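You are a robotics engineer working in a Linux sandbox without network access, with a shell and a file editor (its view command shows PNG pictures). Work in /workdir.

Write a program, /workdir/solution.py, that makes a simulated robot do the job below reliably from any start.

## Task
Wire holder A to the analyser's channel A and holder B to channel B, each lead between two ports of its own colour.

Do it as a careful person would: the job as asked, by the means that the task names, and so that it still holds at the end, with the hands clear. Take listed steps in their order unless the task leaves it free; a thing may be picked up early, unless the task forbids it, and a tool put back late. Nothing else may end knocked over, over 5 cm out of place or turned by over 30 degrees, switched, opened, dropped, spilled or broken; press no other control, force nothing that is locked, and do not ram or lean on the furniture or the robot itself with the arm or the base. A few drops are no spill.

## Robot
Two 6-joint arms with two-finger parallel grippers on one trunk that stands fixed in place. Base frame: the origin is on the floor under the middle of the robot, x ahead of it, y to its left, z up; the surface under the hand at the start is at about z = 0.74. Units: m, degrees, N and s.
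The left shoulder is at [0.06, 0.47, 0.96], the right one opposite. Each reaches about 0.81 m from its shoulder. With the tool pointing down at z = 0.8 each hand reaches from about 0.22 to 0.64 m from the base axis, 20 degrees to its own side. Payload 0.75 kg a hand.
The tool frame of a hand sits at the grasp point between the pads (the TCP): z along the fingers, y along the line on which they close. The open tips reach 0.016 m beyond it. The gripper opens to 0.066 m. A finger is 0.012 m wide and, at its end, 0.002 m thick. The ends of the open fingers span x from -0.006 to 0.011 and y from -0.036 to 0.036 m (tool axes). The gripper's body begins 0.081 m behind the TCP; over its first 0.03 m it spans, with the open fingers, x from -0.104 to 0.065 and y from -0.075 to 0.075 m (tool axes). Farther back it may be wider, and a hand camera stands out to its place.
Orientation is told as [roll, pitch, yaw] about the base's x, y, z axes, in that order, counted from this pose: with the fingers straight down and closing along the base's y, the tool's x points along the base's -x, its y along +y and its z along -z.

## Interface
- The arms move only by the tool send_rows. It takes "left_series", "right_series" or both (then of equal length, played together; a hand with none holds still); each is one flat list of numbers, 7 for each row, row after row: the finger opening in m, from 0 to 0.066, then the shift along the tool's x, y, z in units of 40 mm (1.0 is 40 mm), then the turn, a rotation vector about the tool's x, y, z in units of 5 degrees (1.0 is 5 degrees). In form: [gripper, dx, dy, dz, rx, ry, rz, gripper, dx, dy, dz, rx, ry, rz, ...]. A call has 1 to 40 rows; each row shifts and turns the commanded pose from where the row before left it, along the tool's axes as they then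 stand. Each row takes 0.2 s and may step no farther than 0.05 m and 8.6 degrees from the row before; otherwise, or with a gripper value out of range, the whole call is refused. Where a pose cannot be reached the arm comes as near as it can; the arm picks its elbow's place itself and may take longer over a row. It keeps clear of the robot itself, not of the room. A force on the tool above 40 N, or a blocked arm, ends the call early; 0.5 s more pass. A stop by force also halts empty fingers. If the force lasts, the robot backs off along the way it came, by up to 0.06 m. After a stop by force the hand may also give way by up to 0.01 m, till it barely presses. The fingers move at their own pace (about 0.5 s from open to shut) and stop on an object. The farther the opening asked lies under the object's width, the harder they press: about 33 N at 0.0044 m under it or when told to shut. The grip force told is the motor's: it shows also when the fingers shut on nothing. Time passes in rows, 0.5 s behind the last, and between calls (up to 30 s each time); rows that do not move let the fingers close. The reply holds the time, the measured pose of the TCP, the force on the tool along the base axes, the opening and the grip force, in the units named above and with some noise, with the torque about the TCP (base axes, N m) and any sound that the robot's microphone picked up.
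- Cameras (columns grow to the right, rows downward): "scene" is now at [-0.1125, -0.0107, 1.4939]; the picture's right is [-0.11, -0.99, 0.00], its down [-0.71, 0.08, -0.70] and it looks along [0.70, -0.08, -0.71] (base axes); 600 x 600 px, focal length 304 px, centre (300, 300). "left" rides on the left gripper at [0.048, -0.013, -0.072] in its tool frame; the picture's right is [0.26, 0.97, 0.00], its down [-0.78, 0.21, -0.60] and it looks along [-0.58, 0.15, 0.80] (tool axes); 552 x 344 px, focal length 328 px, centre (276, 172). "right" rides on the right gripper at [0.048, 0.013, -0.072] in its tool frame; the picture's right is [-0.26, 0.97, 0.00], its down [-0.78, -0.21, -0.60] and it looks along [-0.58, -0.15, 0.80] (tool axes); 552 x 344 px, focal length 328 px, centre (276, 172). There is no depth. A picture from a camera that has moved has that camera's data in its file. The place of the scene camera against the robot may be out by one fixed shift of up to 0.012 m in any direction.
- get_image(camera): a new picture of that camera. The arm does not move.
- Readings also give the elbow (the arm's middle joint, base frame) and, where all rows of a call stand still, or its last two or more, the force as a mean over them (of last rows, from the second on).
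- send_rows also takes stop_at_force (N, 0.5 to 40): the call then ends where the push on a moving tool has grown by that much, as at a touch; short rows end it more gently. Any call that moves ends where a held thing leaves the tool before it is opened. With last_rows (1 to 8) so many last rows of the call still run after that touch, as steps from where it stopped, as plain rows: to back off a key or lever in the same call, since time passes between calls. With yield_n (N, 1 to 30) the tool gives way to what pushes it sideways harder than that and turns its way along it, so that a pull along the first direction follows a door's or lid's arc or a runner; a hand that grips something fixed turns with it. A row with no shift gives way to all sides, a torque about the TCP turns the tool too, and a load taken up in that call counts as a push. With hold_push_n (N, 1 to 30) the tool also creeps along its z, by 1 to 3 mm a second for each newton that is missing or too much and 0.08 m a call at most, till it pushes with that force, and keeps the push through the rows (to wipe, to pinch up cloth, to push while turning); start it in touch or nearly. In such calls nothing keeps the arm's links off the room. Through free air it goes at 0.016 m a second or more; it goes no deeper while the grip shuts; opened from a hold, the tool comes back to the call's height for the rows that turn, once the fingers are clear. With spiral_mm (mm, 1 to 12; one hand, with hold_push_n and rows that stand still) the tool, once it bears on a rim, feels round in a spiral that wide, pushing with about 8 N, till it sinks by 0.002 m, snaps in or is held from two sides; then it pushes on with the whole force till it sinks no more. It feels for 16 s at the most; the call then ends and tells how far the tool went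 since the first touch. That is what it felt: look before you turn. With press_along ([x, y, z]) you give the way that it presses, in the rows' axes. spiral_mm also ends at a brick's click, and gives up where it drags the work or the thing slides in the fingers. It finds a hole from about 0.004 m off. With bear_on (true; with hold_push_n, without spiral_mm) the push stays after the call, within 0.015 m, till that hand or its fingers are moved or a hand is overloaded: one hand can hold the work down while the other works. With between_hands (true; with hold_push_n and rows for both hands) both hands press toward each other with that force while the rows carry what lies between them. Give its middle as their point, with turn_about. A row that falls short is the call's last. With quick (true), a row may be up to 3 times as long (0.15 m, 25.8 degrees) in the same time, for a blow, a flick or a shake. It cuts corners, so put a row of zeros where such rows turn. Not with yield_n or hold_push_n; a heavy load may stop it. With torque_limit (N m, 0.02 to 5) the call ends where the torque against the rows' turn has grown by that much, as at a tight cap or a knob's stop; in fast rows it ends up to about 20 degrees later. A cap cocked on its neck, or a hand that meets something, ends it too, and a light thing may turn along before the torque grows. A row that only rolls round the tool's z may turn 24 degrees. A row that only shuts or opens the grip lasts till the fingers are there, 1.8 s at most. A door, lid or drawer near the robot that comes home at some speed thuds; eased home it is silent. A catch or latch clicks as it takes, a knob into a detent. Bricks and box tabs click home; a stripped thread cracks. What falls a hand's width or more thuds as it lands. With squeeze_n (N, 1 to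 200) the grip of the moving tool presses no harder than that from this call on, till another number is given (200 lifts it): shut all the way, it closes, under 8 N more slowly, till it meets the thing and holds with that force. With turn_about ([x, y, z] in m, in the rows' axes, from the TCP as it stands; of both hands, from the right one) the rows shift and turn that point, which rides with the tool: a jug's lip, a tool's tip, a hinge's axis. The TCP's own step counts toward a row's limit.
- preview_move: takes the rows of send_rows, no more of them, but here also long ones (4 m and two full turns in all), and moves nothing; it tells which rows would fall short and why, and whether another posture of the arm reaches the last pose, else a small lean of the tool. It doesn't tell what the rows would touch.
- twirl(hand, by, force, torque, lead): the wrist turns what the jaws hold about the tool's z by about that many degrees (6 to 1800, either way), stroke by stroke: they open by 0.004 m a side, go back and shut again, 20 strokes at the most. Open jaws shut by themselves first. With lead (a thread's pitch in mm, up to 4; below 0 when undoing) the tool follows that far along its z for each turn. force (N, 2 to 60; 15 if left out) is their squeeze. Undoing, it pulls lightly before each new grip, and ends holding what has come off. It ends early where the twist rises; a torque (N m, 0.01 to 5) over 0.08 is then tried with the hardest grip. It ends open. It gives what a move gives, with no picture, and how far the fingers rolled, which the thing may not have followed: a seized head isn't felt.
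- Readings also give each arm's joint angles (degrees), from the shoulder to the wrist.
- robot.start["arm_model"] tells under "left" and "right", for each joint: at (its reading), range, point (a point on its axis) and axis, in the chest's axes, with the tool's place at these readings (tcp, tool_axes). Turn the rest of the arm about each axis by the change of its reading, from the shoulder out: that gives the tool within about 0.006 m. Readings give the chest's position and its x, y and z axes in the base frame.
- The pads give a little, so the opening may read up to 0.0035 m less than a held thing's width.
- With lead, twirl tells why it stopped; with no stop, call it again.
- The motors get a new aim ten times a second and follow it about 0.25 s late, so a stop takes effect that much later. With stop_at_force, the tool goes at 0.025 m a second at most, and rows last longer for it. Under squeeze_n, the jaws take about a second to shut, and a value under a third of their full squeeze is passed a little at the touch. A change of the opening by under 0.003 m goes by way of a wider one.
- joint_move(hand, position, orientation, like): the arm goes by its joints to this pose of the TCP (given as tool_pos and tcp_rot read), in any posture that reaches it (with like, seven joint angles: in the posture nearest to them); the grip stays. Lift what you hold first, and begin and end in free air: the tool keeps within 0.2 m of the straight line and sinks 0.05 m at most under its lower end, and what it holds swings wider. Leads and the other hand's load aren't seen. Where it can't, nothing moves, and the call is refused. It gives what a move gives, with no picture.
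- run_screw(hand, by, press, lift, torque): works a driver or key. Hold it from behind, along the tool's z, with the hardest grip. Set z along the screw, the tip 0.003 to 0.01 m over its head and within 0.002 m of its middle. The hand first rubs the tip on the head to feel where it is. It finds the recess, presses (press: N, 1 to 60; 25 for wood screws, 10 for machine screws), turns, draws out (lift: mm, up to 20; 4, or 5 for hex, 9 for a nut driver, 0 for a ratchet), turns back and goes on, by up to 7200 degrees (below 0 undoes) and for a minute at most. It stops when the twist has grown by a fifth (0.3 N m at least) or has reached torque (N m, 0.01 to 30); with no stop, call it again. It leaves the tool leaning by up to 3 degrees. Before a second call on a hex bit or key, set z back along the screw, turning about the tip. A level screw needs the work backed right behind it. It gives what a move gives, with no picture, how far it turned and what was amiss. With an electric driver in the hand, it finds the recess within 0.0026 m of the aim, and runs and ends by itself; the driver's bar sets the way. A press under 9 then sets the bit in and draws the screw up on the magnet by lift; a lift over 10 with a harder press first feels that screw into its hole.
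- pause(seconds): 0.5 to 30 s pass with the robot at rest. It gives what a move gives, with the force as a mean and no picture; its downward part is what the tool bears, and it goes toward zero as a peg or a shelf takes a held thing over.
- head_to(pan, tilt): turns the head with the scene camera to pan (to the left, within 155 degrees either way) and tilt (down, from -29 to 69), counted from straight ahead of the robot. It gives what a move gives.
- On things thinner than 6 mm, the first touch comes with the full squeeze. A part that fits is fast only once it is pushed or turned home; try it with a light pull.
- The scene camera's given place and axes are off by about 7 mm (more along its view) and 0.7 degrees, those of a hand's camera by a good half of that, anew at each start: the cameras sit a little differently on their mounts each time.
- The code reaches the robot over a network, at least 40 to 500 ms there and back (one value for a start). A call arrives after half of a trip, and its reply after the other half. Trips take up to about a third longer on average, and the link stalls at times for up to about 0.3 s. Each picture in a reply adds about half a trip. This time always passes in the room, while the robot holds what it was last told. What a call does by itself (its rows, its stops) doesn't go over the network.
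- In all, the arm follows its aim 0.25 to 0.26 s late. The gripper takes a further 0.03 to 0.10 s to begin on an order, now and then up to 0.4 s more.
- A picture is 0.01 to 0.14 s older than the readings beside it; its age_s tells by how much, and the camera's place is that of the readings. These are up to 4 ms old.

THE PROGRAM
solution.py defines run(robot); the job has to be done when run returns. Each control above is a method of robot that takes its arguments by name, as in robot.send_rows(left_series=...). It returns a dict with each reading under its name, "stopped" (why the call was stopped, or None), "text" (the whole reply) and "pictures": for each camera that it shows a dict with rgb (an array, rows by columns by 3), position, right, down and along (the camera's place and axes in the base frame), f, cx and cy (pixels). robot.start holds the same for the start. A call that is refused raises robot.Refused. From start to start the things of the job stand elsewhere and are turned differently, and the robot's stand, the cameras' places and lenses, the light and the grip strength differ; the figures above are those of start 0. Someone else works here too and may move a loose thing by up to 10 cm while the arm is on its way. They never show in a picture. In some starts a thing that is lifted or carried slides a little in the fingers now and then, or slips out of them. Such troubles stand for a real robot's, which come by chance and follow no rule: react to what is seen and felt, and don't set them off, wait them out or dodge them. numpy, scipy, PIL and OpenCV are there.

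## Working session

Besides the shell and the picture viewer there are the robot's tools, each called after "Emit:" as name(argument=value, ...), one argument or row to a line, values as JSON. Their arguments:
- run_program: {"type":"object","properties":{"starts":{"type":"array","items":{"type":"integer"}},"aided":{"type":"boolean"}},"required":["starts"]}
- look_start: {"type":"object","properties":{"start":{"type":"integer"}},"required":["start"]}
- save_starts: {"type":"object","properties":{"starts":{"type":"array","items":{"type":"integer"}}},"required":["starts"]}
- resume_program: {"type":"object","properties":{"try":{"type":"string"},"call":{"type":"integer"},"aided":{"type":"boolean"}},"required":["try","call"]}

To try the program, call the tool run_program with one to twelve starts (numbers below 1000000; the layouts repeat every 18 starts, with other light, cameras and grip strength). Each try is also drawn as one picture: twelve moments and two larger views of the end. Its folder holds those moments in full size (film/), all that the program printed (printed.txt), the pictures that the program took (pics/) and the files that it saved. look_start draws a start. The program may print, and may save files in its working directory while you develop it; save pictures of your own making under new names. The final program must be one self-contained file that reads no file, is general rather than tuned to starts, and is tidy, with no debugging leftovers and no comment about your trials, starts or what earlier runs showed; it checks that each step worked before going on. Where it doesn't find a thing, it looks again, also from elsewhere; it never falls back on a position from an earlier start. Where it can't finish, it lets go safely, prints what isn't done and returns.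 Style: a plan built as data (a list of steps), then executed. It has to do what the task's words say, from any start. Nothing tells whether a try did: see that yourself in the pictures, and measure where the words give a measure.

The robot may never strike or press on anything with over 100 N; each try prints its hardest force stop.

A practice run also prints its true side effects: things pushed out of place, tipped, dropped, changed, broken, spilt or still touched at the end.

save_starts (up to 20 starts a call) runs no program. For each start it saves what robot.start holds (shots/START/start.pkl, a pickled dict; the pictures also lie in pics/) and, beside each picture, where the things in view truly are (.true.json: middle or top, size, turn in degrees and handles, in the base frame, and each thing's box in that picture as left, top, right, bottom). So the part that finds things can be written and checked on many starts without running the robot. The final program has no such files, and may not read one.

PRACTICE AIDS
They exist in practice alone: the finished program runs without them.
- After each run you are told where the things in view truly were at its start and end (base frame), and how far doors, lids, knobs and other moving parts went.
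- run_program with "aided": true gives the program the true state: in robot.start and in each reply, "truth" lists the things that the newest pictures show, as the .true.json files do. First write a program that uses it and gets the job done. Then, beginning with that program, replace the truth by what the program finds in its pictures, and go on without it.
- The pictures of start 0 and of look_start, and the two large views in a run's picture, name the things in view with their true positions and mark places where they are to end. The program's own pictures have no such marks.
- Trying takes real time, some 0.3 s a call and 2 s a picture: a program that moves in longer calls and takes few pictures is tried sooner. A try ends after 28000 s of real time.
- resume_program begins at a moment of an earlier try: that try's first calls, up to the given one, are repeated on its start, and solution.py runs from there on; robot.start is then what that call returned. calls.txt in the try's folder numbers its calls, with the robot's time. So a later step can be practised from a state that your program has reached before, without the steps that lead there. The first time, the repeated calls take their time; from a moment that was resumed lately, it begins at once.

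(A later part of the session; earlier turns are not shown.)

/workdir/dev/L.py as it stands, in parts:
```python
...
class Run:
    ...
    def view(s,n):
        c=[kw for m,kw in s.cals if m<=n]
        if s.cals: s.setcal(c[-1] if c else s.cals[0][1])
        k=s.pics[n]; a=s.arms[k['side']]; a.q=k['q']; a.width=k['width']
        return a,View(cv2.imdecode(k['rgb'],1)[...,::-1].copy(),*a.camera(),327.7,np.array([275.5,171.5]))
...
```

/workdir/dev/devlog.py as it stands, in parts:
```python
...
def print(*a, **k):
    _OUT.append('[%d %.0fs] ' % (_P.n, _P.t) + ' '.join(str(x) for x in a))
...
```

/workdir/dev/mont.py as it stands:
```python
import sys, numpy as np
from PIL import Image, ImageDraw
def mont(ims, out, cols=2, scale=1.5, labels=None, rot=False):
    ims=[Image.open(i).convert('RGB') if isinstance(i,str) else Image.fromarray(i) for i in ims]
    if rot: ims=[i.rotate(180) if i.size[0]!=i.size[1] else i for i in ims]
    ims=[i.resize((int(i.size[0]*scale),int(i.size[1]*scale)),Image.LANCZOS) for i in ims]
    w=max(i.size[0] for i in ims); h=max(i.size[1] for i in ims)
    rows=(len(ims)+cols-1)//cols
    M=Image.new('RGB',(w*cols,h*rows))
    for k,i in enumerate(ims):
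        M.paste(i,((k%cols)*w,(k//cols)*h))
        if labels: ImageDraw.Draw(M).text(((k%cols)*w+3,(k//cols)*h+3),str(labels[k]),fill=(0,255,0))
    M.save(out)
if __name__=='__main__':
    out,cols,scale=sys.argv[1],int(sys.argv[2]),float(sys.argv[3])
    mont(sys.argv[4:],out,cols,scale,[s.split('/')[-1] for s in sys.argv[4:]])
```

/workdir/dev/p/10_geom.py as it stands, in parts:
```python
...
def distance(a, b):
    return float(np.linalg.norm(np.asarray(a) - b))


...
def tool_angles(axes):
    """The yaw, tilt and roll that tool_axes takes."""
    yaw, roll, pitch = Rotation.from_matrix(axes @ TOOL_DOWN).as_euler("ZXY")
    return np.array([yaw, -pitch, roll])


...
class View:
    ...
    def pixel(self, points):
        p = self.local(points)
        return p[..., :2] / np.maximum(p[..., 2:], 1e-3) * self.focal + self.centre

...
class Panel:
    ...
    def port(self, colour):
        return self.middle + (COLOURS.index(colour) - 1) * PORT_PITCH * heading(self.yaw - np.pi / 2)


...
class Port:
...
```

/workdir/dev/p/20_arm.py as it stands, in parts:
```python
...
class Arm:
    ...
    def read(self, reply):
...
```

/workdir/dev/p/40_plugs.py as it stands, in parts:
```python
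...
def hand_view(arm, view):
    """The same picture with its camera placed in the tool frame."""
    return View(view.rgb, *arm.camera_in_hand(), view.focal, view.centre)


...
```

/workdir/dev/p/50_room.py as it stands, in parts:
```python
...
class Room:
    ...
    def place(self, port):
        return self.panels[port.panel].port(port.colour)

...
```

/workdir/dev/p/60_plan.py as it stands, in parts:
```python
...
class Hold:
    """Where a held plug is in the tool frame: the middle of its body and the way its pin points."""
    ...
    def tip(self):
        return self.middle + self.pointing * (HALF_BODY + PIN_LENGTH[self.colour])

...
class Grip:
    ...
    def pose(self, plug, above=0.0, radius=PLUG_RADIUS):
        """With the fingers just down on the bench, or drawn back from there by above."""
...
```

```bash
cd /workdir/runs; cut -c1-190 010_start0/out.txt
```

```text
[42 75s] cal misfit 0.07 [10, 9]
[55 97s] PLAN Take(yellow [0.406 0.323] yaw96 s1.15 l t18 r0 a-4 c0.0) Seat(0yellow) Take(yellow [ 0.429 -0.003] yaw-86 s1.11 l t26 r0 a-4 c0.9) Seat(1yellow)
[55 97s]   Take(yellow [0.406 0.323] yaw96 s1.15 l t18 r0 a-4 c0.0)
[65 116s]    pinched [0.4049 0.324  0.746 ] w0.0107 t18 r0 err [ 0.  -0.2 -0.1]
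[66 117s]   Seat(0yellow)
[82 136s]    pushed True depth 13.0 [-0.  -0.2 -0.6] roll 0
[85 140s]   Take(yellow [ 0.429 -0.003] yaw-86 s1.11 l t26 r0 a-4 c0.9)
[94 157s]    pinched [ 0.4269 -0.004   0.746 ] w0.0105 t26 r0 err [ 1.2 -0.8  0.4]
[95 158s]   Seat(1yellow)
[112 178s]    pushed True depth 14.6 [-0.  -0.1  0.2] roll -20
[128 200s] PLAN Take(black [ 0.297 -0.101] yaw-100 s0.81 r t18 r0 a-4 c0.2) Seat(1black) Take(black [0.356 0.221] yaw82 s1.08 l t18 r0 a-1 c0.5) Seat(0black)
[128 200s]   Take(black [ 0.297 -0.101] yaw-100 s0.81 r t18 r0 a-4 c0.2)
[135 214s]    pinched [ 0.2979 -0.104   0.746 ] w0.0111 t18 r0 err [-0.2  0.7 -0.5]
[136 216s]   Seat(1black)
[162 244s]    pushed True depth 20.6 [-0.  -0.6 -0.8] roll 10
[165 248s]   Take(black [0.356 0.221] yaw82 s1.08 l t18 r0 a-1 c0.5)
[177 268s]    pinched [0.3569 0.217  0.746 ] w0.0102 t18 r0 err [-1.5  1.2  0.2]
[178 269s]   Seat(0black)
[196 290s]    pushed True depth 14.1 [-0.  -0.1 -0.9] roll 0
[212 312s] PLAN Take(red [0.366 0.388] yaw82 s1.18 l t18 r0 a-7 c0.1) Seat(0red) Take(red [0.323 0.063] yaw-98 s1.18 l t18 r0 a-4 c0.2) Seat(1red)
[212 312s]   Take(red [0.366 0.388] yaw82 s1.18 l t18 r0 a-7 c0.1)
[222 331s]    pinched [0.3669 0.39   0.746 ] w0.0106 t18 r0 err [-0.4 -0.   0.1]
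[223 332s]   Seat(0red)
[241 353s]    pushed True depth 17.2 [-0.  -0.  -0.7] roll 0
[244 357s]   Take(red [0.323 0.063] yaw-98 s1.18 l t18 r0 a-4 c0.2)
[252 372s]    pinched [0.3219 0.061  0.746 ] w0.0107 t18 r0 err [ 1.1 -0.1  0.6]
[253 373s]   Seat(1red)
[273 396s]    pushed True depth 16.9 [-0.  -0.2 -0.6] roll -10
[289 418s] PLAN Take(red [ 0.413 -0.086] yaw98 s1.19 r t18 r0 a-4 c0.0) Seat(2red) Take(red [ 0.462 -0.409] yaw-80 s1.17 r t18 r8 a-4 c1.7) Seat(3red)
[289 418s]   Take(red [ 0.413 -0.086] yaw98 s1.19 r t18 r0 a-4 c0.0)
[298 435s]    pinched [ 0.4139 -0.086   0.746 ] w0.0108 t18 r0 err [-0.4  0.  -0.7]
[299 436s]   Seat(2red)
[317 457s]    pushed True depth 17.0 [ 0.   0.4 -0.5] roll 0
[320 461s]   Take(red [ 0.462 -0.409] yaw-80 s1.17 r t18 r8 a-4 c1.7)
[331 478s]    pinched [ 0.4619 -0.412   0.746 ] w0.0105 t18 r8 err [ 1.  -0.   0.7]
[332 479s]   Seat(3red)
[349 498s]    pushed True depth 16.5 [-0.  -0.5 -0.4] roll -10
[365 521s] PLAN Take(yellow [ 0.318 -0.502] yaw-92 s0.94 r t11 r-8 a-4 c0.8) Seat(3yellow) Take(yellow [ 0.33  -0.176] yaw88 s1.18 r t18 r8 a-4 c0.4) Seat(2yellow)
[365 521s]   Take(yellow [ 0.318 -0.502] yaw-92 s0.94 r t11 r-8 a-4 c0.8)
[376 540s]    pinched [ 0.3179 -0.505   0.746 ] w0.0107 t11 r-8 err [ 1.  -0.2 -0.4]
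[377 541s]   Seat(3yellow)
[398 565s]    pushed True depth 15.6 [-0.  -0.1 -0.1] roll -10
[401 568s]   Take(yellow [ 0.33  -0.176] yaw88 s1.18 r t18 r8 a-4 c0.4)
[412 585s]    pinched [ 0.3299 -0.18    0.746 ] w0.0107 t11 r0 err [-0.1  0.7  0.3]
[413 587s]   Seat(2yellow)
[435 612s]    pushed False depth 11.0 [ 0.   0.3 -1.4] roll 0
[438 615s] Planning anew: the plug did not go into the yellow port of channel B.
[438 615s]   LayDown(2yellow)
[457 648s] PLAN Take(yellow [ 0.378 -0.224] yaw78 s1.18 r t18 r8 a-1 c0.9) Seat(2yellow)
[457 648s]   Take(yellow [ 0.378 -0.224] yaw78 s1.18 r t18 r8 a-1 c0.9)
[465 662s]    pinched [ 0.3789 -0.224   0.746 ] w0.0107 t18 r8 err [0.5 1.5 0.1]
[466 664s]   Seat(2yellow)
[482 682s]    pushed True depth 12.0 [ 0.   0.3 -0.8] roll 0
[498 704s] PLAN Take(black [ 0.49  -0.491] yaw-52 s1.15 r t5 r15 a-10 c2.0) Seat(3black) Take(black [ 0.422 -0.22 ] yaw82 s0.89 r t18 r0 a-1 c3.3) Seat(2black)
[498 704s]   Take(black [ 0.49  -0.491] yaw-52 s1.15 r t5 r15 a-10 c2.0)
[509 720s]    pinched [ 0.4899 -0.492   0.746 ] w0.0105 t5 r8 err [ 0.9 -0.3 -0.5]
[510 722s]   Seat(3black)
[526 739s]    pushed True depth 15.7 [0.  0.2 0.2] roll 0
[529 743s]   Take(black [ 0.422 -0.22 ] yaw82 s0.89 r t18 r0 a-1 c3.3)
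[539 759s]    pinched [ 0.4139 -0.212   0.746 ] w0.0105 t11 r0 err [-2.8  1.5  0.6]
[540 760s]   Seat(2black)
[563 785s]    pushed True depth 17.4 [-0.  -0.2  0.3] roll 0
[579 808s] PLAN
[580 810s] Not done: []
```

View /workdir/runs/010_start0/film.png

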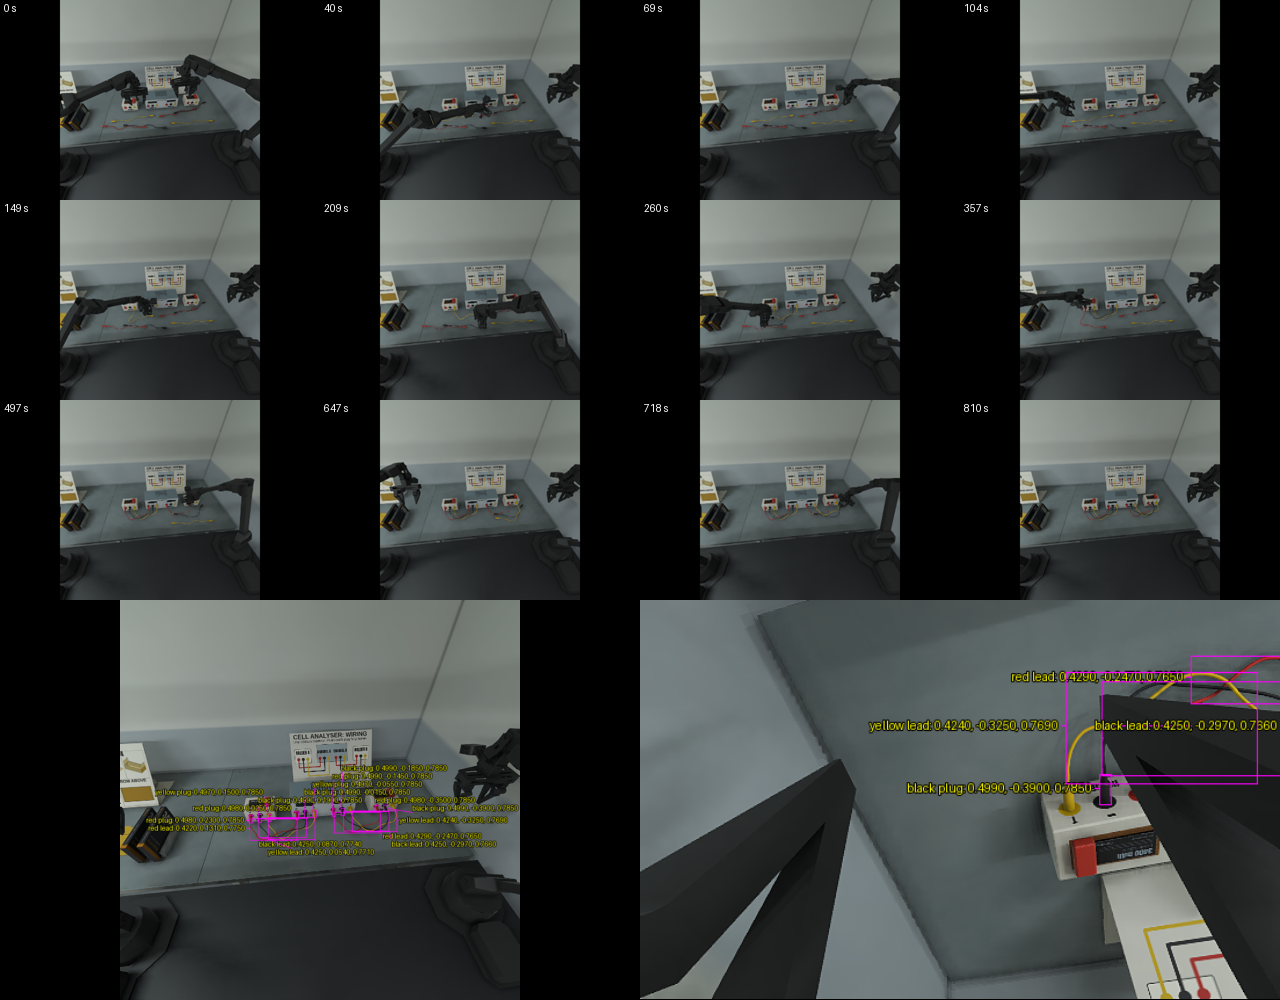

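```bash
cd /workdir/runs; for s in 1 2 3; do echo == $s; grep -v -E "PLAN|^  File|^    |Seat\(" 010_start$s/out.txt | cut -c1-130 | awk '/pushed True/{next} {print}' | grep -v "pinched" | tail -22; grep -h pushed 010_start$s/out.txt | awk '{printf "%s%s ", substr($4,1,1), $6}'; echo; done; for s in 0 1 2 3; do grep -i "stopped" 010_start$s/calls.txt | cut -c1-100; done
```

```text
== 1
[163 243s]   Take(yellow [ 0.333 -0.166] yaw92 s1.18 r t18 r0 a-4 c0.5)
[204 300s]   Take(red [ 0.27  -0.078] yaw-90 s1.19 l t18 r0 a-7 c0.5)
[241 347s]    pushed False depth 22.5 [-0.   0.4  2.8] roll -10
[244 351s] Planning anew: the plug did not go into the red port of channel A.
[244 351s]   LayDown(1red)
[263 376s]   Take(black [0.398 0.238] yaw96 s1.15 l t18 r0 a-4 c0.1)
[297 423s]   Take(black [ 0.439 -0.089] yaw-82 s1.12 r t18 r8 a-4 c0.5)
[348 485s]   Take(yellow [0.519 0.367] yaw76 s1.18 l t18 r0 a-4 c0.0)
[382 530s]   Take(yellow [0.441 0.05 ] yaw-104 s1.12 l t26 r8 a-10 c1.7)
[426 589s]   Take(red [0.288 0.261] yaw86 s1.20 l t18 r0 a-4 c0.6)
[461 636s]   Take(red [0.371 0.023] yaw4 s1.19 l t18 r0 a-1 c2.2)
[463 639s] Planning anew: the red plug is not where it was.
[476 656s]   Take(red [0.368 0.015] yaw-50 s1.20 l t18 r0 a-4 c0.1)
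[522 716s]   Take(red [ 0.481 -0.069] yaw88 s1.17 r t18 r-27 a-4 c2.5)
[524 724s] Planning anew: the red plug is not free to be gripped.
[537 744s]   Take(red [ 0.462 -0.396] yaw-94 s0.97 r t18 r33 a-4 c3.8)
[548 780s] Planning anew: the right arm was stopped on its way: stopped in row 1 (right hand): the force on the tool passed its li
[566 819s]   Drag(red [ 0.467 -0.332] -> [ 0.318 -0.246] r)
[577 841s] Planning anew: the right arm was stopped on its way: stopped in row 16 (right hand): the force on the tool passed its l
Traceback (most recent call last):
<run_path>.Setback: the right arm was stopped on its way: stopped in row 4 (right hand): the force on the tool passed its limit at

T15.5 T17.5 T13.5 T13.6 F22.5 T16.0 T17.4 T14.0 T14.7 T15.8 T16.3 
== 2
[34 58s] cal misfit 0.06 [6, 9]
[47 77s]   Take(yellow [0.524 0.172] yaw84 s1.19 l t18 r-8 a-4 c0.6)
[77 115s]   Take(yellow [ 0.484 -0.151] yaw-98 s1.14 r t18 r8 a-10 c0.5)
[121 173s]   Take(black [0.445 0.243] yaw84 s1.16 l t18 r0 a-4 c0.1)
[154 214s]   Take(black [ 0.409 -0.082] yaw-98 s1.10 r t18 r8 a-4 c0.2)
[200 271s]   Take(red [0.324 0.222] yaw94 s1.18 l t18 r0 a-1 c1.2)
[233 312s]   Take(red [ 0.352 -0.105] yaw-86 s1.19 r t18 r0 a-4 c0.2)
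[278 368s]   Take(black [ 0.47  -0.574] yaw-96 s1.09 r t11 r0 a-4 c0.1)
[313 411s]   Take(black [ 0.49  -0.247] yaw88 s1.18 r t18 r-8 a-4 c0.2)
[357 466s]   Take(red [ 0.432 -0.534] yaw-76 s1.18 r t11 r0 a-4 c0.1)
[389 506s]   Take(red [ 0.341 -0.22 ] yaw106 s1.20 r t18 r0 a-1 c1.0)
[432 561s]   Take(yellow [ 0.427 -0.669] yaw-96 s0.97 r t18 r0 a-4 c0.4)
[467 604s]   Take(yellow [ 0.452 -0.344] yaw90 s0.76 r t18 r0 a-1 c1.9)
[498 641s]    pushed False depth 14.6 [ 0.   0.  -0.1] roll 0
[501 644s] Planning anew: the plug did not go into the yellow port of channel B.
[501 644s]   LayDown(2yellow)
Traceback (most recent call last):
<run_path>.Setback: the right arm was stopped on its way: stopped in row 7 (right hand): the force on the tool passed its limit at

T11.8 T12.1 T15.9 T18.5 T18.5 T16.2 T17.4 T16.4 T15.7 T16.5 T14.2 F14.6 
== 3
[256 415s]   Take(yellow [ 0.237 -0.498] yaw-120 s1.13 r t11 r-8 a-10 c2.1)
[279 455s]    pushed False depth 0.9 [ 0.  -0.4 -1.1] roll 10
[282 458s] Planning anew: the plug did not go into the yellow port of holder B.
[282 458s]   LayDown(3yellow)
[302 494s]   Take(yellow [ 0.373 -0.492] yaw-88 s0.94 r t11 r0 a-4 c0.4)
[348 564s]   Take(yellow [0.436 0.261] yaw80 s1.18 l t18 r-8 a-4 c0.2)
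[379 610s]   Take(yellow [ 0.384 -0.062] yaw-102 s1.09 r t18 r8 a-4 c0.2)
[382 620s] Planning anew: the yellow plug is not free to be gripped.
[395 643s]   Take(yellow [ 0.381 -0.047] yaw-100 s1.02 r t11 r8 a-4 c0.5)
[446 720s]   Take(red [0.306 0.37 ] yaw110 s1.18 l t18 r0 a-4 c0.0)
[478 768s]   Take(red [0.42  0.062] yaw-70 s1.19 l t11 r15 a-4 c1.1)
[507 810s]    pushed False depth 11.2 [ 0.  -0.4 -0. ] roll -10
[510 814s] Planning anew: the plug did not go into the red port of channel A.
[510 814s]   LayDown(1red)
[530 850s]   Take(red [ 0.337 -0.023] yaw-100 s1.20 l t18 r0 a-4 c0.8)
[553 888s]    pushed False depth 2.0 [ 0.  -0.9 -0.1] roll -10
[556 891s] Planning anew: the plug did not go into the red port of channel A.
[556 891s]   LayDown(1red)
[576 927s]   Take(red [0.303 0.04 ] yaw-96 s1.17 l t18 r0 a-10 c0.4)
[618 994s]   Take(black [ 0.283 -0.141] yaw-94 s1.09 r t18 r0 a-4 c0.0)
[653 1046s]   Take(black [0.3   0.186] yaw90 s1.04 l t18 r0 a-4 c0.0)
[701 1121s] Not done: []
T15.6 T15.2 T17.3 T15.1 T13.6 F0.9 T14.7 T13.1 T15.9 T15.3 F11.2 F2.0 T15.0 T19.6 T16.4 
```

```bash
cd /workdir/dev; cat > v_pics.py <<'E'
from L import *
# usage: v_pics.py run out cols scale n1 n2 ...
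r=Run(sys.argv[1]); ns=[]
for a in sys.argv[4:]:
    if '-' in a:
        lo,hi=map(int,a.split('-')); ns+=[n for n in r.pics if lo<=n<=hi]
    else: ns.append(int(a))
mont([r.view(n)[1].rgb for n in ns],'/tmp/a.png',int(sys.argv[2]),float(sys.argv[3]),ns,rot=True); print(ns)
E
cat > v_calls.py <<'E'
from L import *
r=Run(sys.argv[1]); lo,hi=int(sys.argv[2]),int(sys.argv[3])
for n in range(lo,hi+1):
    name,kw,d=r.log[n]
    if name!='send_rows': print(n,name); continue
    side='left' if 'left_series' in kw else 'right'; a=r.arms[side]; a.read(d); p,R=a.pose()
    heard=[l for l in d['text'].split('\n') if 'heard' in l]
    print(n,side[0],len(kw[side+'_series'])//7,(p*1000).round(1),np.degrees(tool_angles(R)).round(1),'w%.1f'%(a.width*1000),a.force.round(0),(d['stopped'] or '')[:30],*heard)
E
rm -f /tmp/a.png; python3 v_pics.py 010_start1 2 1 204-243 520-600; python3 v_calls.py 010_start1 213 244
```

```text
[204, 206, 218, 242, 520, 522, 524, 526, 528, 530, 533, 535, 537, 540, 555, 557, 559, 562, 564, 566]
213 l 1 [270.5 -80.2 759.7] [-92.   18.1   0.1] w23.5 [ 1. -1. 12.] 
214 l 1 [270.5 -80.2 759.7] [-91.9  18.3   0.1] w23.5 [ 1. -2. 14.] 
215 l 5 [267.9 -80.5 759.6] [-91.7  18.4  -0.2] w11.0 [-2.  0. 11.] 
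216 l 3 [271.9 -74.6 771.1] [-92.1  17.1  -0.2] w10.9 [ 0. -2. -5.] 
217 l 22 [449.9  29.7 801.4] [  0.6  18.  -10.2] w10.9 [-4.  5.  2.] 
218 get_image
219 l 3 [459.4  30.4 796.5] [ 0.6 17.9 -9.9] w10.9 [-7. 10.  1.] 
220 l 2 [469.9  29.4 798.4] [  0.5  18.2 -10.1] w10.9 [-8. 10.  2.] 
221 l 1 [475.3  30.2 797.4] [  0.3  18.4 -10. ] w10.9 [-7.  9.  1.] 
222 l 1 [478.6  28.8 798.8] [  0.3  18.2 -10.2] w10.9 [-8. 10.  1.] 
223 l 1 [480.2  28.9 797.8] [  0.5  18.3 -10.1] w10.9 [-9. 10.  1.] 
224 l 1 [482.4  29.  798. ] [  0.7  18.4 -10.1] w10.9 [-9. 11.  1.] 
225 l 1 [484.6  29.3 798.2] [  0.6  18.5 -10.1] w10.9 [-10.  12.   1.] 
226 l 1 [485.9  28.8 797. ] [  0.6  18.3 -10. ] w10.9 [-9. 11.  1.] 
227 l 1 [486.4  28.6 796.7] [  0.6  18.2 -10. ] w10.9 [-11.  10.   2.] 
228 l 1 [486.5  28.8 796.8] [ 0.5 17.8 -9.7] w10.9 [-7.  3.  1.] 
229 l 1 [486.7  28.9 796.6] [ 0.4 17.9 -9.7] w10.9 [-8.  1.  1.] 
230 l 1 [487.3  29.4 796.5] [ 0.4 17.9 -9.7] w11.0 [-12.   4.  -2.] 
231 l 1 [491.1  29.9 799.4] [ 0.5 18.3 -9.8] w11.1 [-18.   7.  -3.] 
232 l 1 [494.4  29.7 799.1] [ 0.4 18.4 -9.7] w11.0 [-19.   7.  -2.] 
233 l 1 [494.7  29.5 799.3] [ 0.4 17.9 -9.6] w11.0 [-25.  12.   1.] 
234 l 1 [494.9  29.6 799.2] [ 0.5 17.8 -9.6] w11.0 [-29.  12.   1.] 
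235 l 1 [495.   29.6 799.2] [ 0.6 17.8 -9.7] w10.9 [-30.   9.   0.] 
236 l 1 [495.3  29.6 799.2] [ 0.5 17.8 -9.7] w11.0 [-28.   4.   0.] 
237 l 1 [495.7  29.5 799.2] [ 0.5 17.8 -9.7] w11.1 [-28.   3.   0.] 
238 l 1 [496.7  29.5 799.2] [ 0.5 18.  -9.7] w11.0 [-34.   9.  -1.] 
239 l 1 [498.4  29.3 799.4] [ 0.2 18.3 -9.3] w11.4 [-30.   4.  -1.] 
240 l 1 [500.1  29.3 799.5] [ 0.2 18.6 -9.4] w10.6 [-35.   8.  -2.] 
241 l 1 [504.6  30.  800.8] [-0.1 19.1 -9.5] w10.7 [-33.   7.  -2.] 
242 get_image
243 l 2 [504.7  29.7 801.1] [-0.5 19.  -9.4] w10.6 [-8. 10. -5.] 
244 l 9 [452.2  30.4 791.8] [ 0.8 17.8 -9.5] w10.6 [  9. -11.  -4.] 
```

View /tmp/a.png

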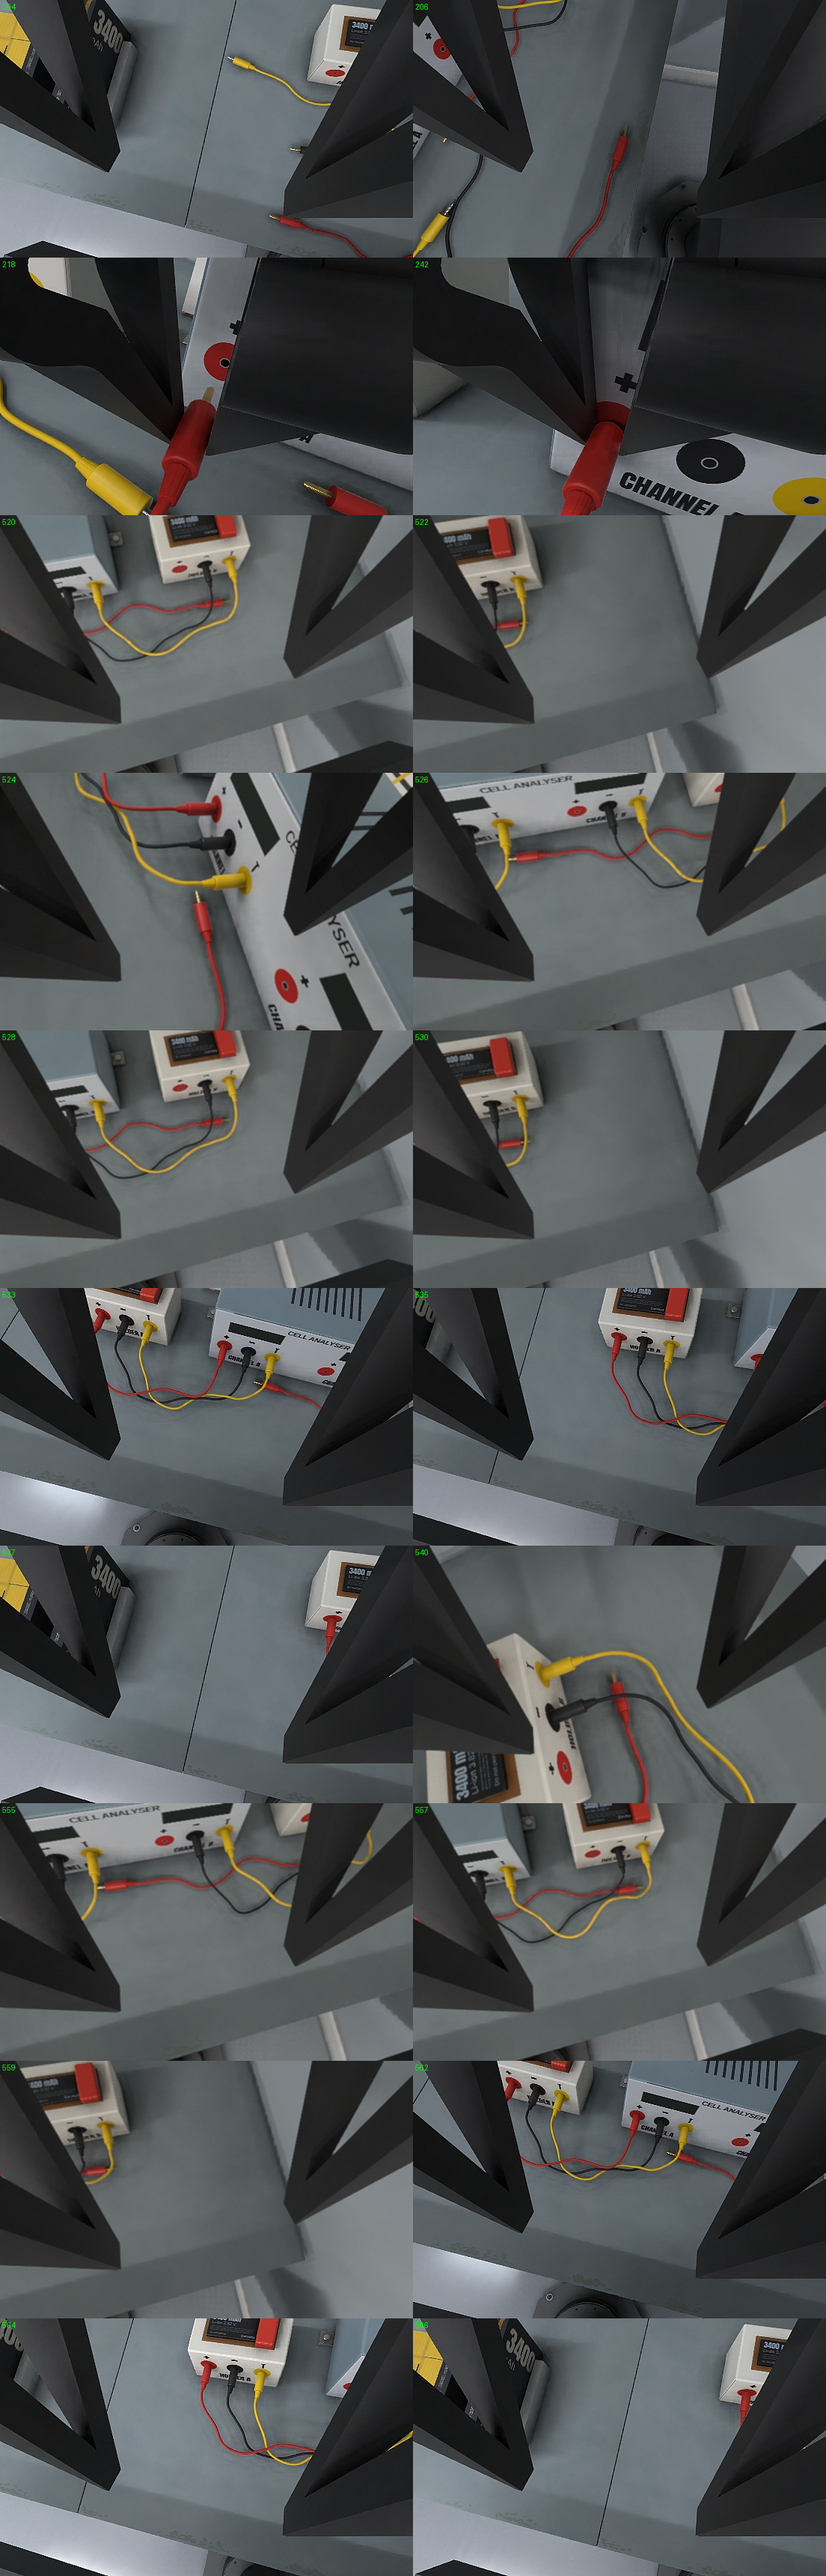

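```bash
cd /workdir/dev; cat > t_seat.py <<'E'
from L import *
def seats(r):
    out=[]
    for n,t,kw in r.notes:
        if t=='push':
            before=max(m for m in r.pics if m<=n)
            m=n+1
            while r.log[m][0]=='send_rows' and len(r.log[m][1][kw['side']+'_series'])==7 and 'snap' not in r.log[m][2]['text'] and m<n+31: m+=1
            out.append((n,before,m,'snap' in r.log[m][2]['text'],kw))
    return out
def gauge(r):
    m=r.panels[0].middle; g=np.r_[np.round((m[:2]-[0.01,0.04])/0.05)*0.05+[0.01,0.04],m[2]]; return m-g
def near(r,n,col,p):
    T=[t for t in r.log[n][2].get('truth',[]) if t['name']==col+' plug']
    if not T: return None
    return min(T,key=lambda t:distance(t['centre'],p))
if __name__=='__main__':
  for path in sys.argv[1:]:
    r=Run(path); g=gauge(r); print(path,g)
    for n,b,m,ok,kw in seats(r):
        a,v=r.view(b); p,R=a.pose(); c=p+R@(kw['hold'][0]+0.003*kw['hold'][1])
        t=near(r,b,kw['port'][1],c-g); s=''
        if t: s=str((1000*(np.array(t['centre'])+g-c)).round(1))+' tilt %s'%t.get('tilt')
        if not ok:
            t=near(r,m,kw['port'][1],c-g); s+=' END '+str((1000*(np.array(t['centre'])+g-r.room.place(Port(*kw['port'])))).round(1))+' tilt %s'%t.get('tilt')
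        print(n,m-n,kw['side'][0],kw['port'][0],kw['port'][1][0],'OK' if ok else 'NO',s)
E
python3 t_seat.py 010_start1 010_start3 010_start2; python3 -c "
from L import *
r=Run('010_start1'); print([t for t in r.log[242][2]['truth'] if 'plug' in t['name']][0])"
```

```text
010_start1 [0.0011 0.0021 0.    ]
73 12 r 2 b OK [-2.9  0.6  0.1] tilt 92
104 12 r 3 b OK [-6.2  0.6 -0.5] tilt 90
148 12 r 3 y OK [-17.7 476.7 -38.9] tilt 90
177 11 r 2 y OK [-14.9 275.3 -37.6] tilt 90
222 20 l 1 r NO [-3.8  0.8  2. ] tilt 91 END [-17.2   0.9   2. ] tilt 86
282 12 l 0 b OK [-0.5  0.7  0.9] tilt 92
315 17 r 1 b OK [-2.5  0.2  0.8] tilt 92
365 14 l 0 y OK [-1.7  0.1  2. ] tilt 91
399 11 l 1 y OK [-5.2  0.7 -0.1] tilt 91
445 13 l 0 r OK [-0.5  0.9  0.3] tilt 89
495 11 l 1 r OK [-2.9  0.2 -0.1] tilt 90
010_start3 [0.0034 0.0025 0.    ]
71 16 r 3 r OK [-3.  -0.1  1.7] tilt 91
108 13 r 2 r OK [-2.3 -0.4  0.2] tilt 90
154 16 r 3 b OK [-3.2 -0.5  1.7] tilt 91
190 8 r 2 b OK [-1.7 -0.3 -1.2] tilt 89
229 9 r 2 y OK [-28.6 209.2 -36.4] tilt 90
274 6 r 3 y NO [-28.5 410.8 -39.4] tilt 90 END [-85.5 412.3 -39. ] tilt 90
321 11 r 3 y OK [-29.5 410.8 -38.2] tilt 90
366 10 l 0 y OK [-0.4  0.   1.7] tilt 92
414 16 r 1 y OK [-5.1 -1.2 -0.7] tilt 90
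463 12 l 0 r OK [ 0.6 -0.1 -0.3] tilt 90
496 12 l 1 r NO [-0.6  0.2 -0.6] tilt 90 END [-16.5  -0.3   0. ] tilt 90
547 7 l 1 r NO [-0.5 -0.3  0.6] tilt 87 END [-25.5  -1.3   0. ] tilt 87
595 7 l 1 r OK [ 0.2 -0.3 -0.6] tilt 90
636 14 r 1 b OK [-4.6 -0.2  0.2] tilt 91
672 12 l 0 b OK [-0.8 -0.2  0.2] tilt 90
010_start2 [ 0.0076 -0.005   0.    ]
65 9 l 0 y OK [ 0.3 -0.   0.9] tilt 91
95 10 r 1 y OK [ 1.6 -0.7 -0.3] tilt 91
139 12 l 0 b OK [-0.6 -0.9  0.3] tilt 90
172 12 r 1 b OK [-1.1 -0.  -0.3] tilt 91
218 12 l 0 r OK [-2.7  0.1 -0.3] tilt 90
252 10 r 1 r OK [ 0.3 -0.1 -0.1] tilt 89
297 13 r 3 b OK [1.2 0.2 0.2] tilt 89
331 10 r 2 b OK [ 1.  -0.2 -0.2] tilt 91
374 12 r 3 r OK [ 2.8 -0.3 -0.3] tilt 90
405 11 r 2 r OK [ 0.5 -0.   0.4] tilt 90
450 14 r 3 y OK [ 47.4 375.4  -1.7] tilt 90
482 17 r 2 y NO [ 43.9 171.7  -3.6] tilt 90 END [-10.2 170.1   0. ] tilt 90
{'name': 'red plug', 'centre': [0.285, 0.251, 0.746], 'size': [0.012, 0.012, 0.054], 'yaw': -164.0, 'tilt': 90, 'foot_top_z': [0.739, 0.753]}
```

```bash
cd /workdir/dev; cat > v_hand.py <<'E'
from t_seat import *
ims=[];lab=[]
for path in sys.argv[1:]:
    r=Run(path)
    for n,b,m,ok,kw in seats(r):
        a,v=r.view(b); c=hand_view(a,v).pixel(kw['hold'][0]+np.array([0,0,0]))
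        x0=int(np.clip(c[0]-75,0,552-150)); ims.append(v.rgb[0:260,x0:x0+150][::-1,::-1].copy()); lab.append('%s %d %s t%.0f'%(kw['side'][0],n,'OK' if ok else 'NO',np.degrees(np.arctan2(kw['hold'][1][2],-kw['hold'][1][0]))))
mont(ims,'/tmp/a.png',9,1.0,lab)
E
rm -f /tmp/a.png; python3 v_hand.py 010_start1 010_start3
```

```text
(no output)
```

View /tmp/a.png

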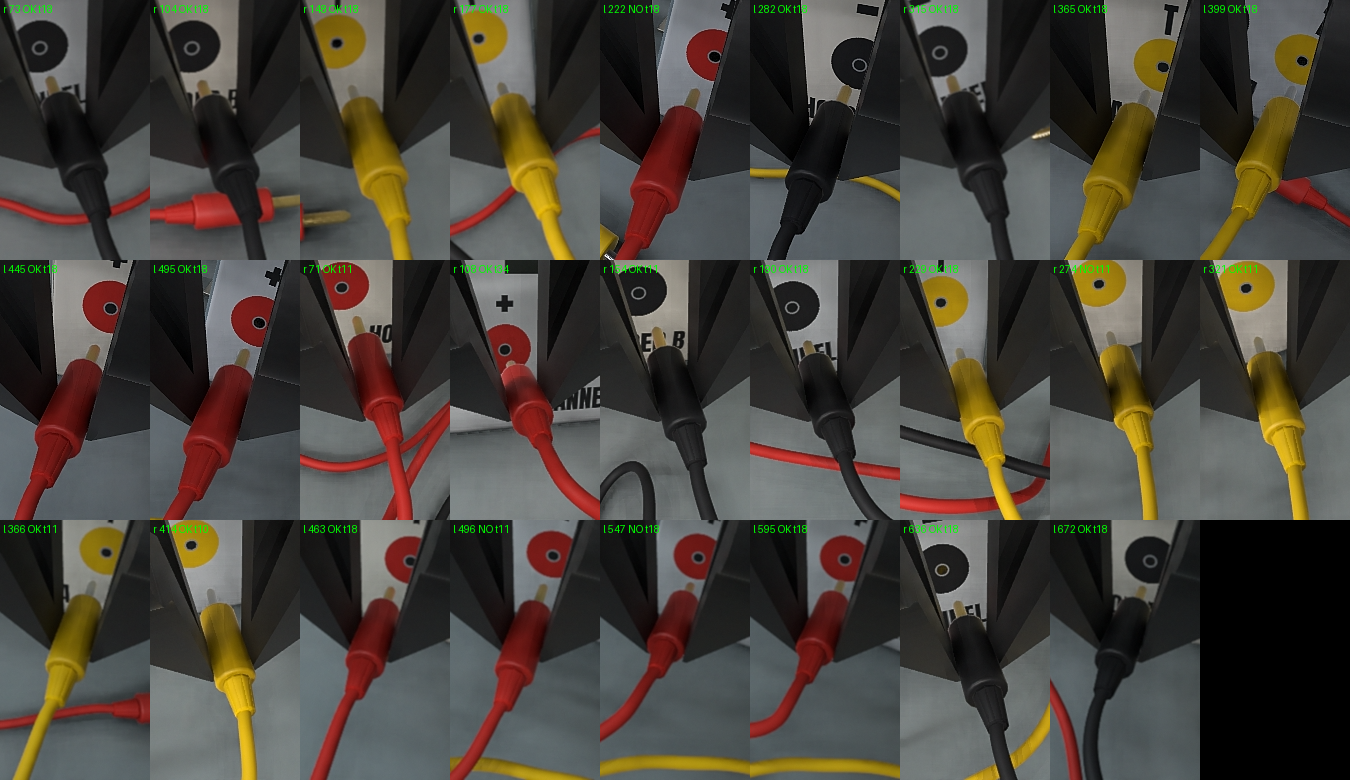

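```bash
cd /workdir/dev; cat > t_push.py <<'E'
from t_seat import *
def trace(r,n,m,kw):
    a=r.arms[kw['side']]; port=Port(*kw['port']); h=Hold(port.colour,*kw['hold']); s=[]
    for k in range(n,m+1):
        d=r.log[k][2]
        if r.log[k][0]!='send_rows': continue
        a.read(d); p,R=a.pose(); o=(p+R@h.tip()-r.room.place(port))*1000
        s.append('%.1f,%.1f,%.1f|%.0f,%.0f,%.0f'%(*o,*a.force))
    return s
if __name__=='__main__':
    r=Run(sys.argv[1])
    for n,b,m,ok,kw in seats(r):
        if str(n) in sys.argv[2:]: print(n,ok,'  '.join(trace(r,n,m,kw)))
E
python3 t_push.py 010_start3 274 496 547 414 595;  python3 t_push.py 010_start2 482; python3 t_push.py 010_start0 417 418 419 140 141 142
```

```text
274 False -2.8,0.6,1.2|-8,1,2  -1.8,0.1,-0.8|-6,1,4  0.5,-0.1,-0.1|-9,1,2  0.8,-0.2,-0.7|-14,-1,4  0.8,-0.1,-0.8|-14,-1,5  0.9,-0.4,-1.1|-14,-1,7
414 True -3.6,-0.9,0.5|-7,-7,1  -2.0,-1.4,-0.1|-8,-8,1  -0.4,-0.7,-0.1|-7,-7,2  2.0,-0.0,0.1|-8,-7,1  3.6,0.8,-0.3|-8,-8,2  4.0,0.9,-0.1|-9,-9,1  5.1,0.7,0.6|-9,-4,3  6.7,0.4,1.0|-11,-5,2  7.8,0.6,0.8|-12,-7,3  10.2,0.6,1.0|-12,-8,1  11.2,0.6,0.8|-13,-9,3  11.5,0.6,0.7|-14,-10,6  12.6,0.8,0.7|-17,-9,4  13.2,0.8,0.7|-19,-10,4  14.8,0.2,0.7|-15,-4,2  15.6,0.3,0.6|-16,-6,2  15.9,0.4,0.4|-23,-4,10
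496 False -2.6,-0.1,-0.5|-9,12,2  -0.5,1.0,-0.5|-9,12,2  1.3,0.3,-1.0|-11,13,1  1.7,-0.5,-0.4|-13,14,3  2.0,-0.7,-0.5|-7,2,5  5.1,0.4,0.4|-12,6,1  9.6,0.2,0.5|-14,10,-1  11.4,-0.1,0.3|-20,16,2  11.5,-0.2,0.2|-24,20,4  11.6,-0.2,0.1|-26,18,4  11.7,-0.3,0.1|-25,12,8  11.2,-0.3,-0.0|2,-3,3
547 False -2.3,0.1,0.3|-8,12,2  -0.0,-0.1,0.3|-8,12,2  1.0,0.0,-0.0|-8,11,2  1.4,-0.3,-0.1|-12,15,3  1.6,-0.3,-0.2|-14,14,3  2.0,-0.5,-0.2|-20,16,5  2.0,-0.9,-0.1|-19,9,5
595 True -1.6,-0.0,0.8|-6,9,2  0.5,-0.2,-0.2|-8,11,2  0.9,-0.6,-0.1|-11,14,2  1.2,-0.7,-0.1|-11,10,2  1.6,-0.7,-0.1|-12,6,5  9.2,0.5,1.5|-5,-4,-1  11.7,0.4,1.3|-18,11,1  15.0,0.5,1.3|-17,10,2
482 False -4.1,0.0,0.7|-9,-2,1  -3.2,-0.4,-1.3|-9,-2,3  -0.2,-0.7,-0.2|-10,-1,2  3.3,-0.3,0.3|-11,-2,1  6.6,0.1,0.2|-14,-4,4  8.3,-0.1,-0.1|-18,-4,4  8.9,0.0,-1.0|-20,-5,5  9.7,0.0,-1.3|-21,-3,6  10.0,0.0,-1.3|-21,-2,5  10.6,-0.1,-1.1|-26,-2,2  11.4,0.1,-1.1|-25,-2,3  11.7,0.0,-1.1|-26,-1,2  13.0,-0.0,-0.2|-26,-1,3  13.5,-0.0,-0.2|-32,-2,2  13.9,0.1,-0.2|-34,-1,0  14.0,-0.2,-0.1|-36,-0,0  14.6,-0.0,-0.1|-4,0,6
142 True -3.1,-0.6,-0.7|-8,-10,1  -0.2,0.0,0.5|-8,-10,2  2.9,0.7,0.0|-8,-10,1  4.4,1.7,-0.5|-9,-10,1  4.6,1.6,-0.7|-8,-8,0  5.2,0.2,-1.5|-12,-9,1  6.8,0.2,-2.6|-13,-8,-2  8.1,0.3,-2.4|-14,-8,-2  8.4,0.2,-2.4|-14,-7,-3  9.7,-0.1,-2.0|-10,-0,-3  10.0,-0.3,-1.9|-15,-5,-3  12.5,-0.3,-0.5|-16,-5,-5  13.7,-0.6,-0.7|-18,-5,-4  14.2,-0.3,-0.6|-22,-8,-1  15.0,-0.6,-0.6|-22,-5,-3  16.0,-0.7,-0.9|-27,-6,-3  16.5,-0.6,-1.0|-30,-9,-1  16.5,-0.6,-0.8|-28,-5,-2  16.8,-0.7,-0.7|-34,-8,-3  18.9,-0.6,-0.8|-30,-4,-6  20.6,-0.7,-0.8|-34,-7,-4
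419 False -3.5,-0.6,-0.4|-7,-4,0  -2.6,-1.0,-0.4|-7,-4,2  0.7,-0.6,0.9|-10,-4,2  3.3,0.4,-1.5|-6,-1,0  4.9,0.2,-1.4|-12,-4,0  5.2,0.3,-1.6|-12,-4,1  7.7,0.2,-1.3|-8,-1,-2  8.2,0.2,-1.4|-13,-3,-2  9.1,0.2,-1.4|-15,-2,-4  10.4,0.1,-1.2|-19,-2,-2  10.7,0.1,-1.2|-20,-3,-2  11.3,-0.1,-1.3|-26,-6,-4  11.3,-0.2,-1.4|-32,-5,-5  11.4,-0.3,-1.4|-34,-5,-6  11.4,-0.4,-1.5|-36,-3,-4  11.5,-0.4,-1.5|-36,-1,-2  11.0,0.2,-1.4|-5,-2,6
```

```bash
cd /workdir/dev; python3 - <<'E'
from L import *
import re,collections
for s in range(4):
    r=Run(f'010_start{s}')
    H=[(n,re.search(r'heard.*',d['text']).group(0)[:40]) for n,(nm,kw,d) in enumerate(r.log) if 'heard' in d.get('text','')]
    print(s,collections.Counter(h for n,h in H),[n for n,h in H])
print(r.log[100][2].keys())
E
python3 v_calls.py 010_start2 499 509; rm -f /tmp/a.png; ls ../runs/010_start2/film; python3 mont.py /tmp/a.png 2 1 $(ls ../runs/010_start2/film/* | tail -2)
```

```text
0 Counter({'heard: snap': 12}) [82, 112, 162, 196, 241, 273, 317, 349, 398, 482, 526, 563]
1 Counter({'heard: snap': 10, 'heard: pop': 1}) [85, 116, 160, 188, 294, 332, 379, 410, 458, 506, 577]
2 Counter({'heard: snap': 11, 'heard: pop': 1}) [74, 105, 151, 184, 230, 262, 310, 341, 386, 416, 464, 503]
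3 Counter({'heard: snap': 12}) [87, 121, 170, 198, 238, 332, 376, 430, 475, 602, 650, 684]
dict_keys(['stopped', 'text', 'time', 'left_tool_pos', 'left_tcp_rot', 'left_ft_force', 'left_torque', 'left_gripper_width', 'left_gripper_force', 'left_joint angles', 'left_elbow', 'right_tool_pos', 'right_tcp_rot', 'right_ft_force', 'right_torque', 'right_gripper_width', 'right_gripper_force', 'right_joint angles', 'right_elbow', "right joints allow a turn about the tool's z of", 'chest position', 'chest axes', 'head pan, tilt', 'truth', 'pictures'])
499 get_image
500 r 1 [ 554.4 -330.2  797.3] [ 0.2 17.5 -0.5] w10.9 [-3.  0.  6.] 
501 r 8 [ 510.9 -332.4  792.3] [-0.4 17.6 -0.3] w10.9 [ 8.  2. -4.] 
502 r 19 [ 430.5 -327.8  796.9] [88.3 18.8 -3.3] w11.0 [18.  2.  2.] 
503 r 4 [ 414.1 -332.1  764.9] [90.  17.8 -0.6] w11.0 [13. -8.  4.]  heard: pop
504 r 2 [ 415.6 -331.7  758.9] [89.4 17.6 -0.7] w11.0 [  9. -12.   5.] 
505 r 1 [ 416.3 -329.   758.5] [89.8 17.8 -0.7] w11.0 [  8. -15.   7.] 
506 r 1 [ 416.3 -328.5  758.5] [90.5 17.9 -0.7] w11.0 [ 17. -10.   0.] 
507 r 3 [ 420.1 -333.   758.6] [90.1 17.7 -1.4] w20.0 [ 1. -1.  0.] 
508 r 3 [ 410.5 -332.4  796.6] [89.2 17.8 -2.5] w22.3 [18.  3. -7.] 
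509 r 24 [ 412.4 -324.9  852.7] [75.4 11.1 -1.5] w66.2 [ 14.  -4. -10.] stopped in row 7 (right hand):
00_0s.png
01_27s.png
02_63s.png
03_88s.png
04_111s.png
05_159s.png
06_201s.png
07_280s.png
08_346s.png
09_434s.png
10_600s.png
11_659s.png
```

View /tmp/a.png

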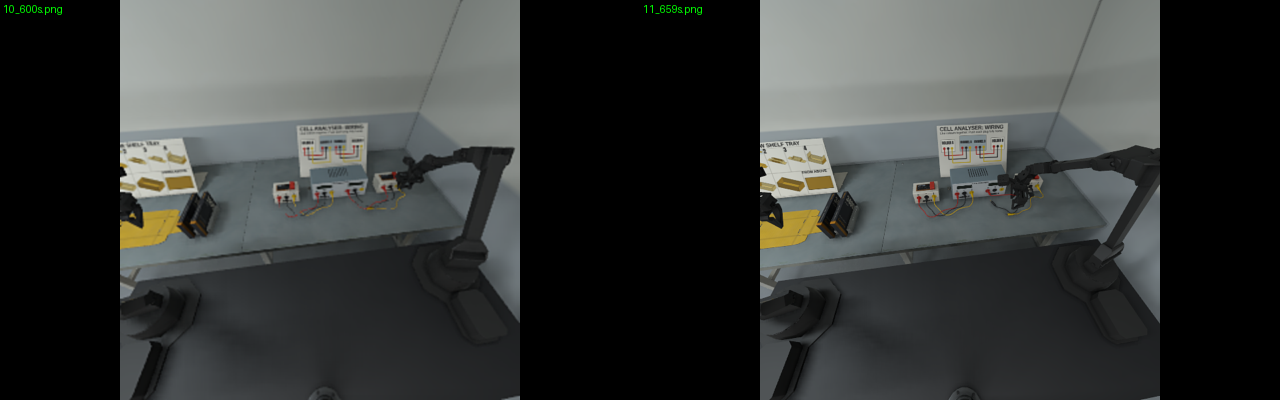

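```bash
cd /workdir/dev; rm -f /tmp/a.png; python3 - <<'E'
from L import *
r=Run('010_start2'); print([n for n in r.pics if n>415])
ns=[n for n in r.pics if n>467]; ims=[r.view(n)[1].rgb for n in ns]
import glob
print(glob.glob('/workdir/runs/010_start2/*'))
f=np.array(Image.open('/workdir/runs/010_start2/film.png').convert('RGB'))[600:,640:]
mont([i[::-1,::-1].copy() for i in ims]+[cv2.resize(f,(552,344))[::-1,::-1].copy()],'/tmp/a.png',2,1,ns+['end'])
E
```

```text
[421, 423, 425, 427, 430, 432, 435, 446, 469, 478, 499]
['/workdir/runs/010_start2/film', '/workdir/runs/010_start2/calls.txt', '/workdir/runs/010_start2/solution.py', '/workdir/runs/010_start2/printed.txt', '/workdir/runs/010_start2/out.txt', '/workdir/runs/010_start2/pics', '/workdir/runs/010_start2/log.pkl', '/workdir/runs/010_start2/film.png']
```

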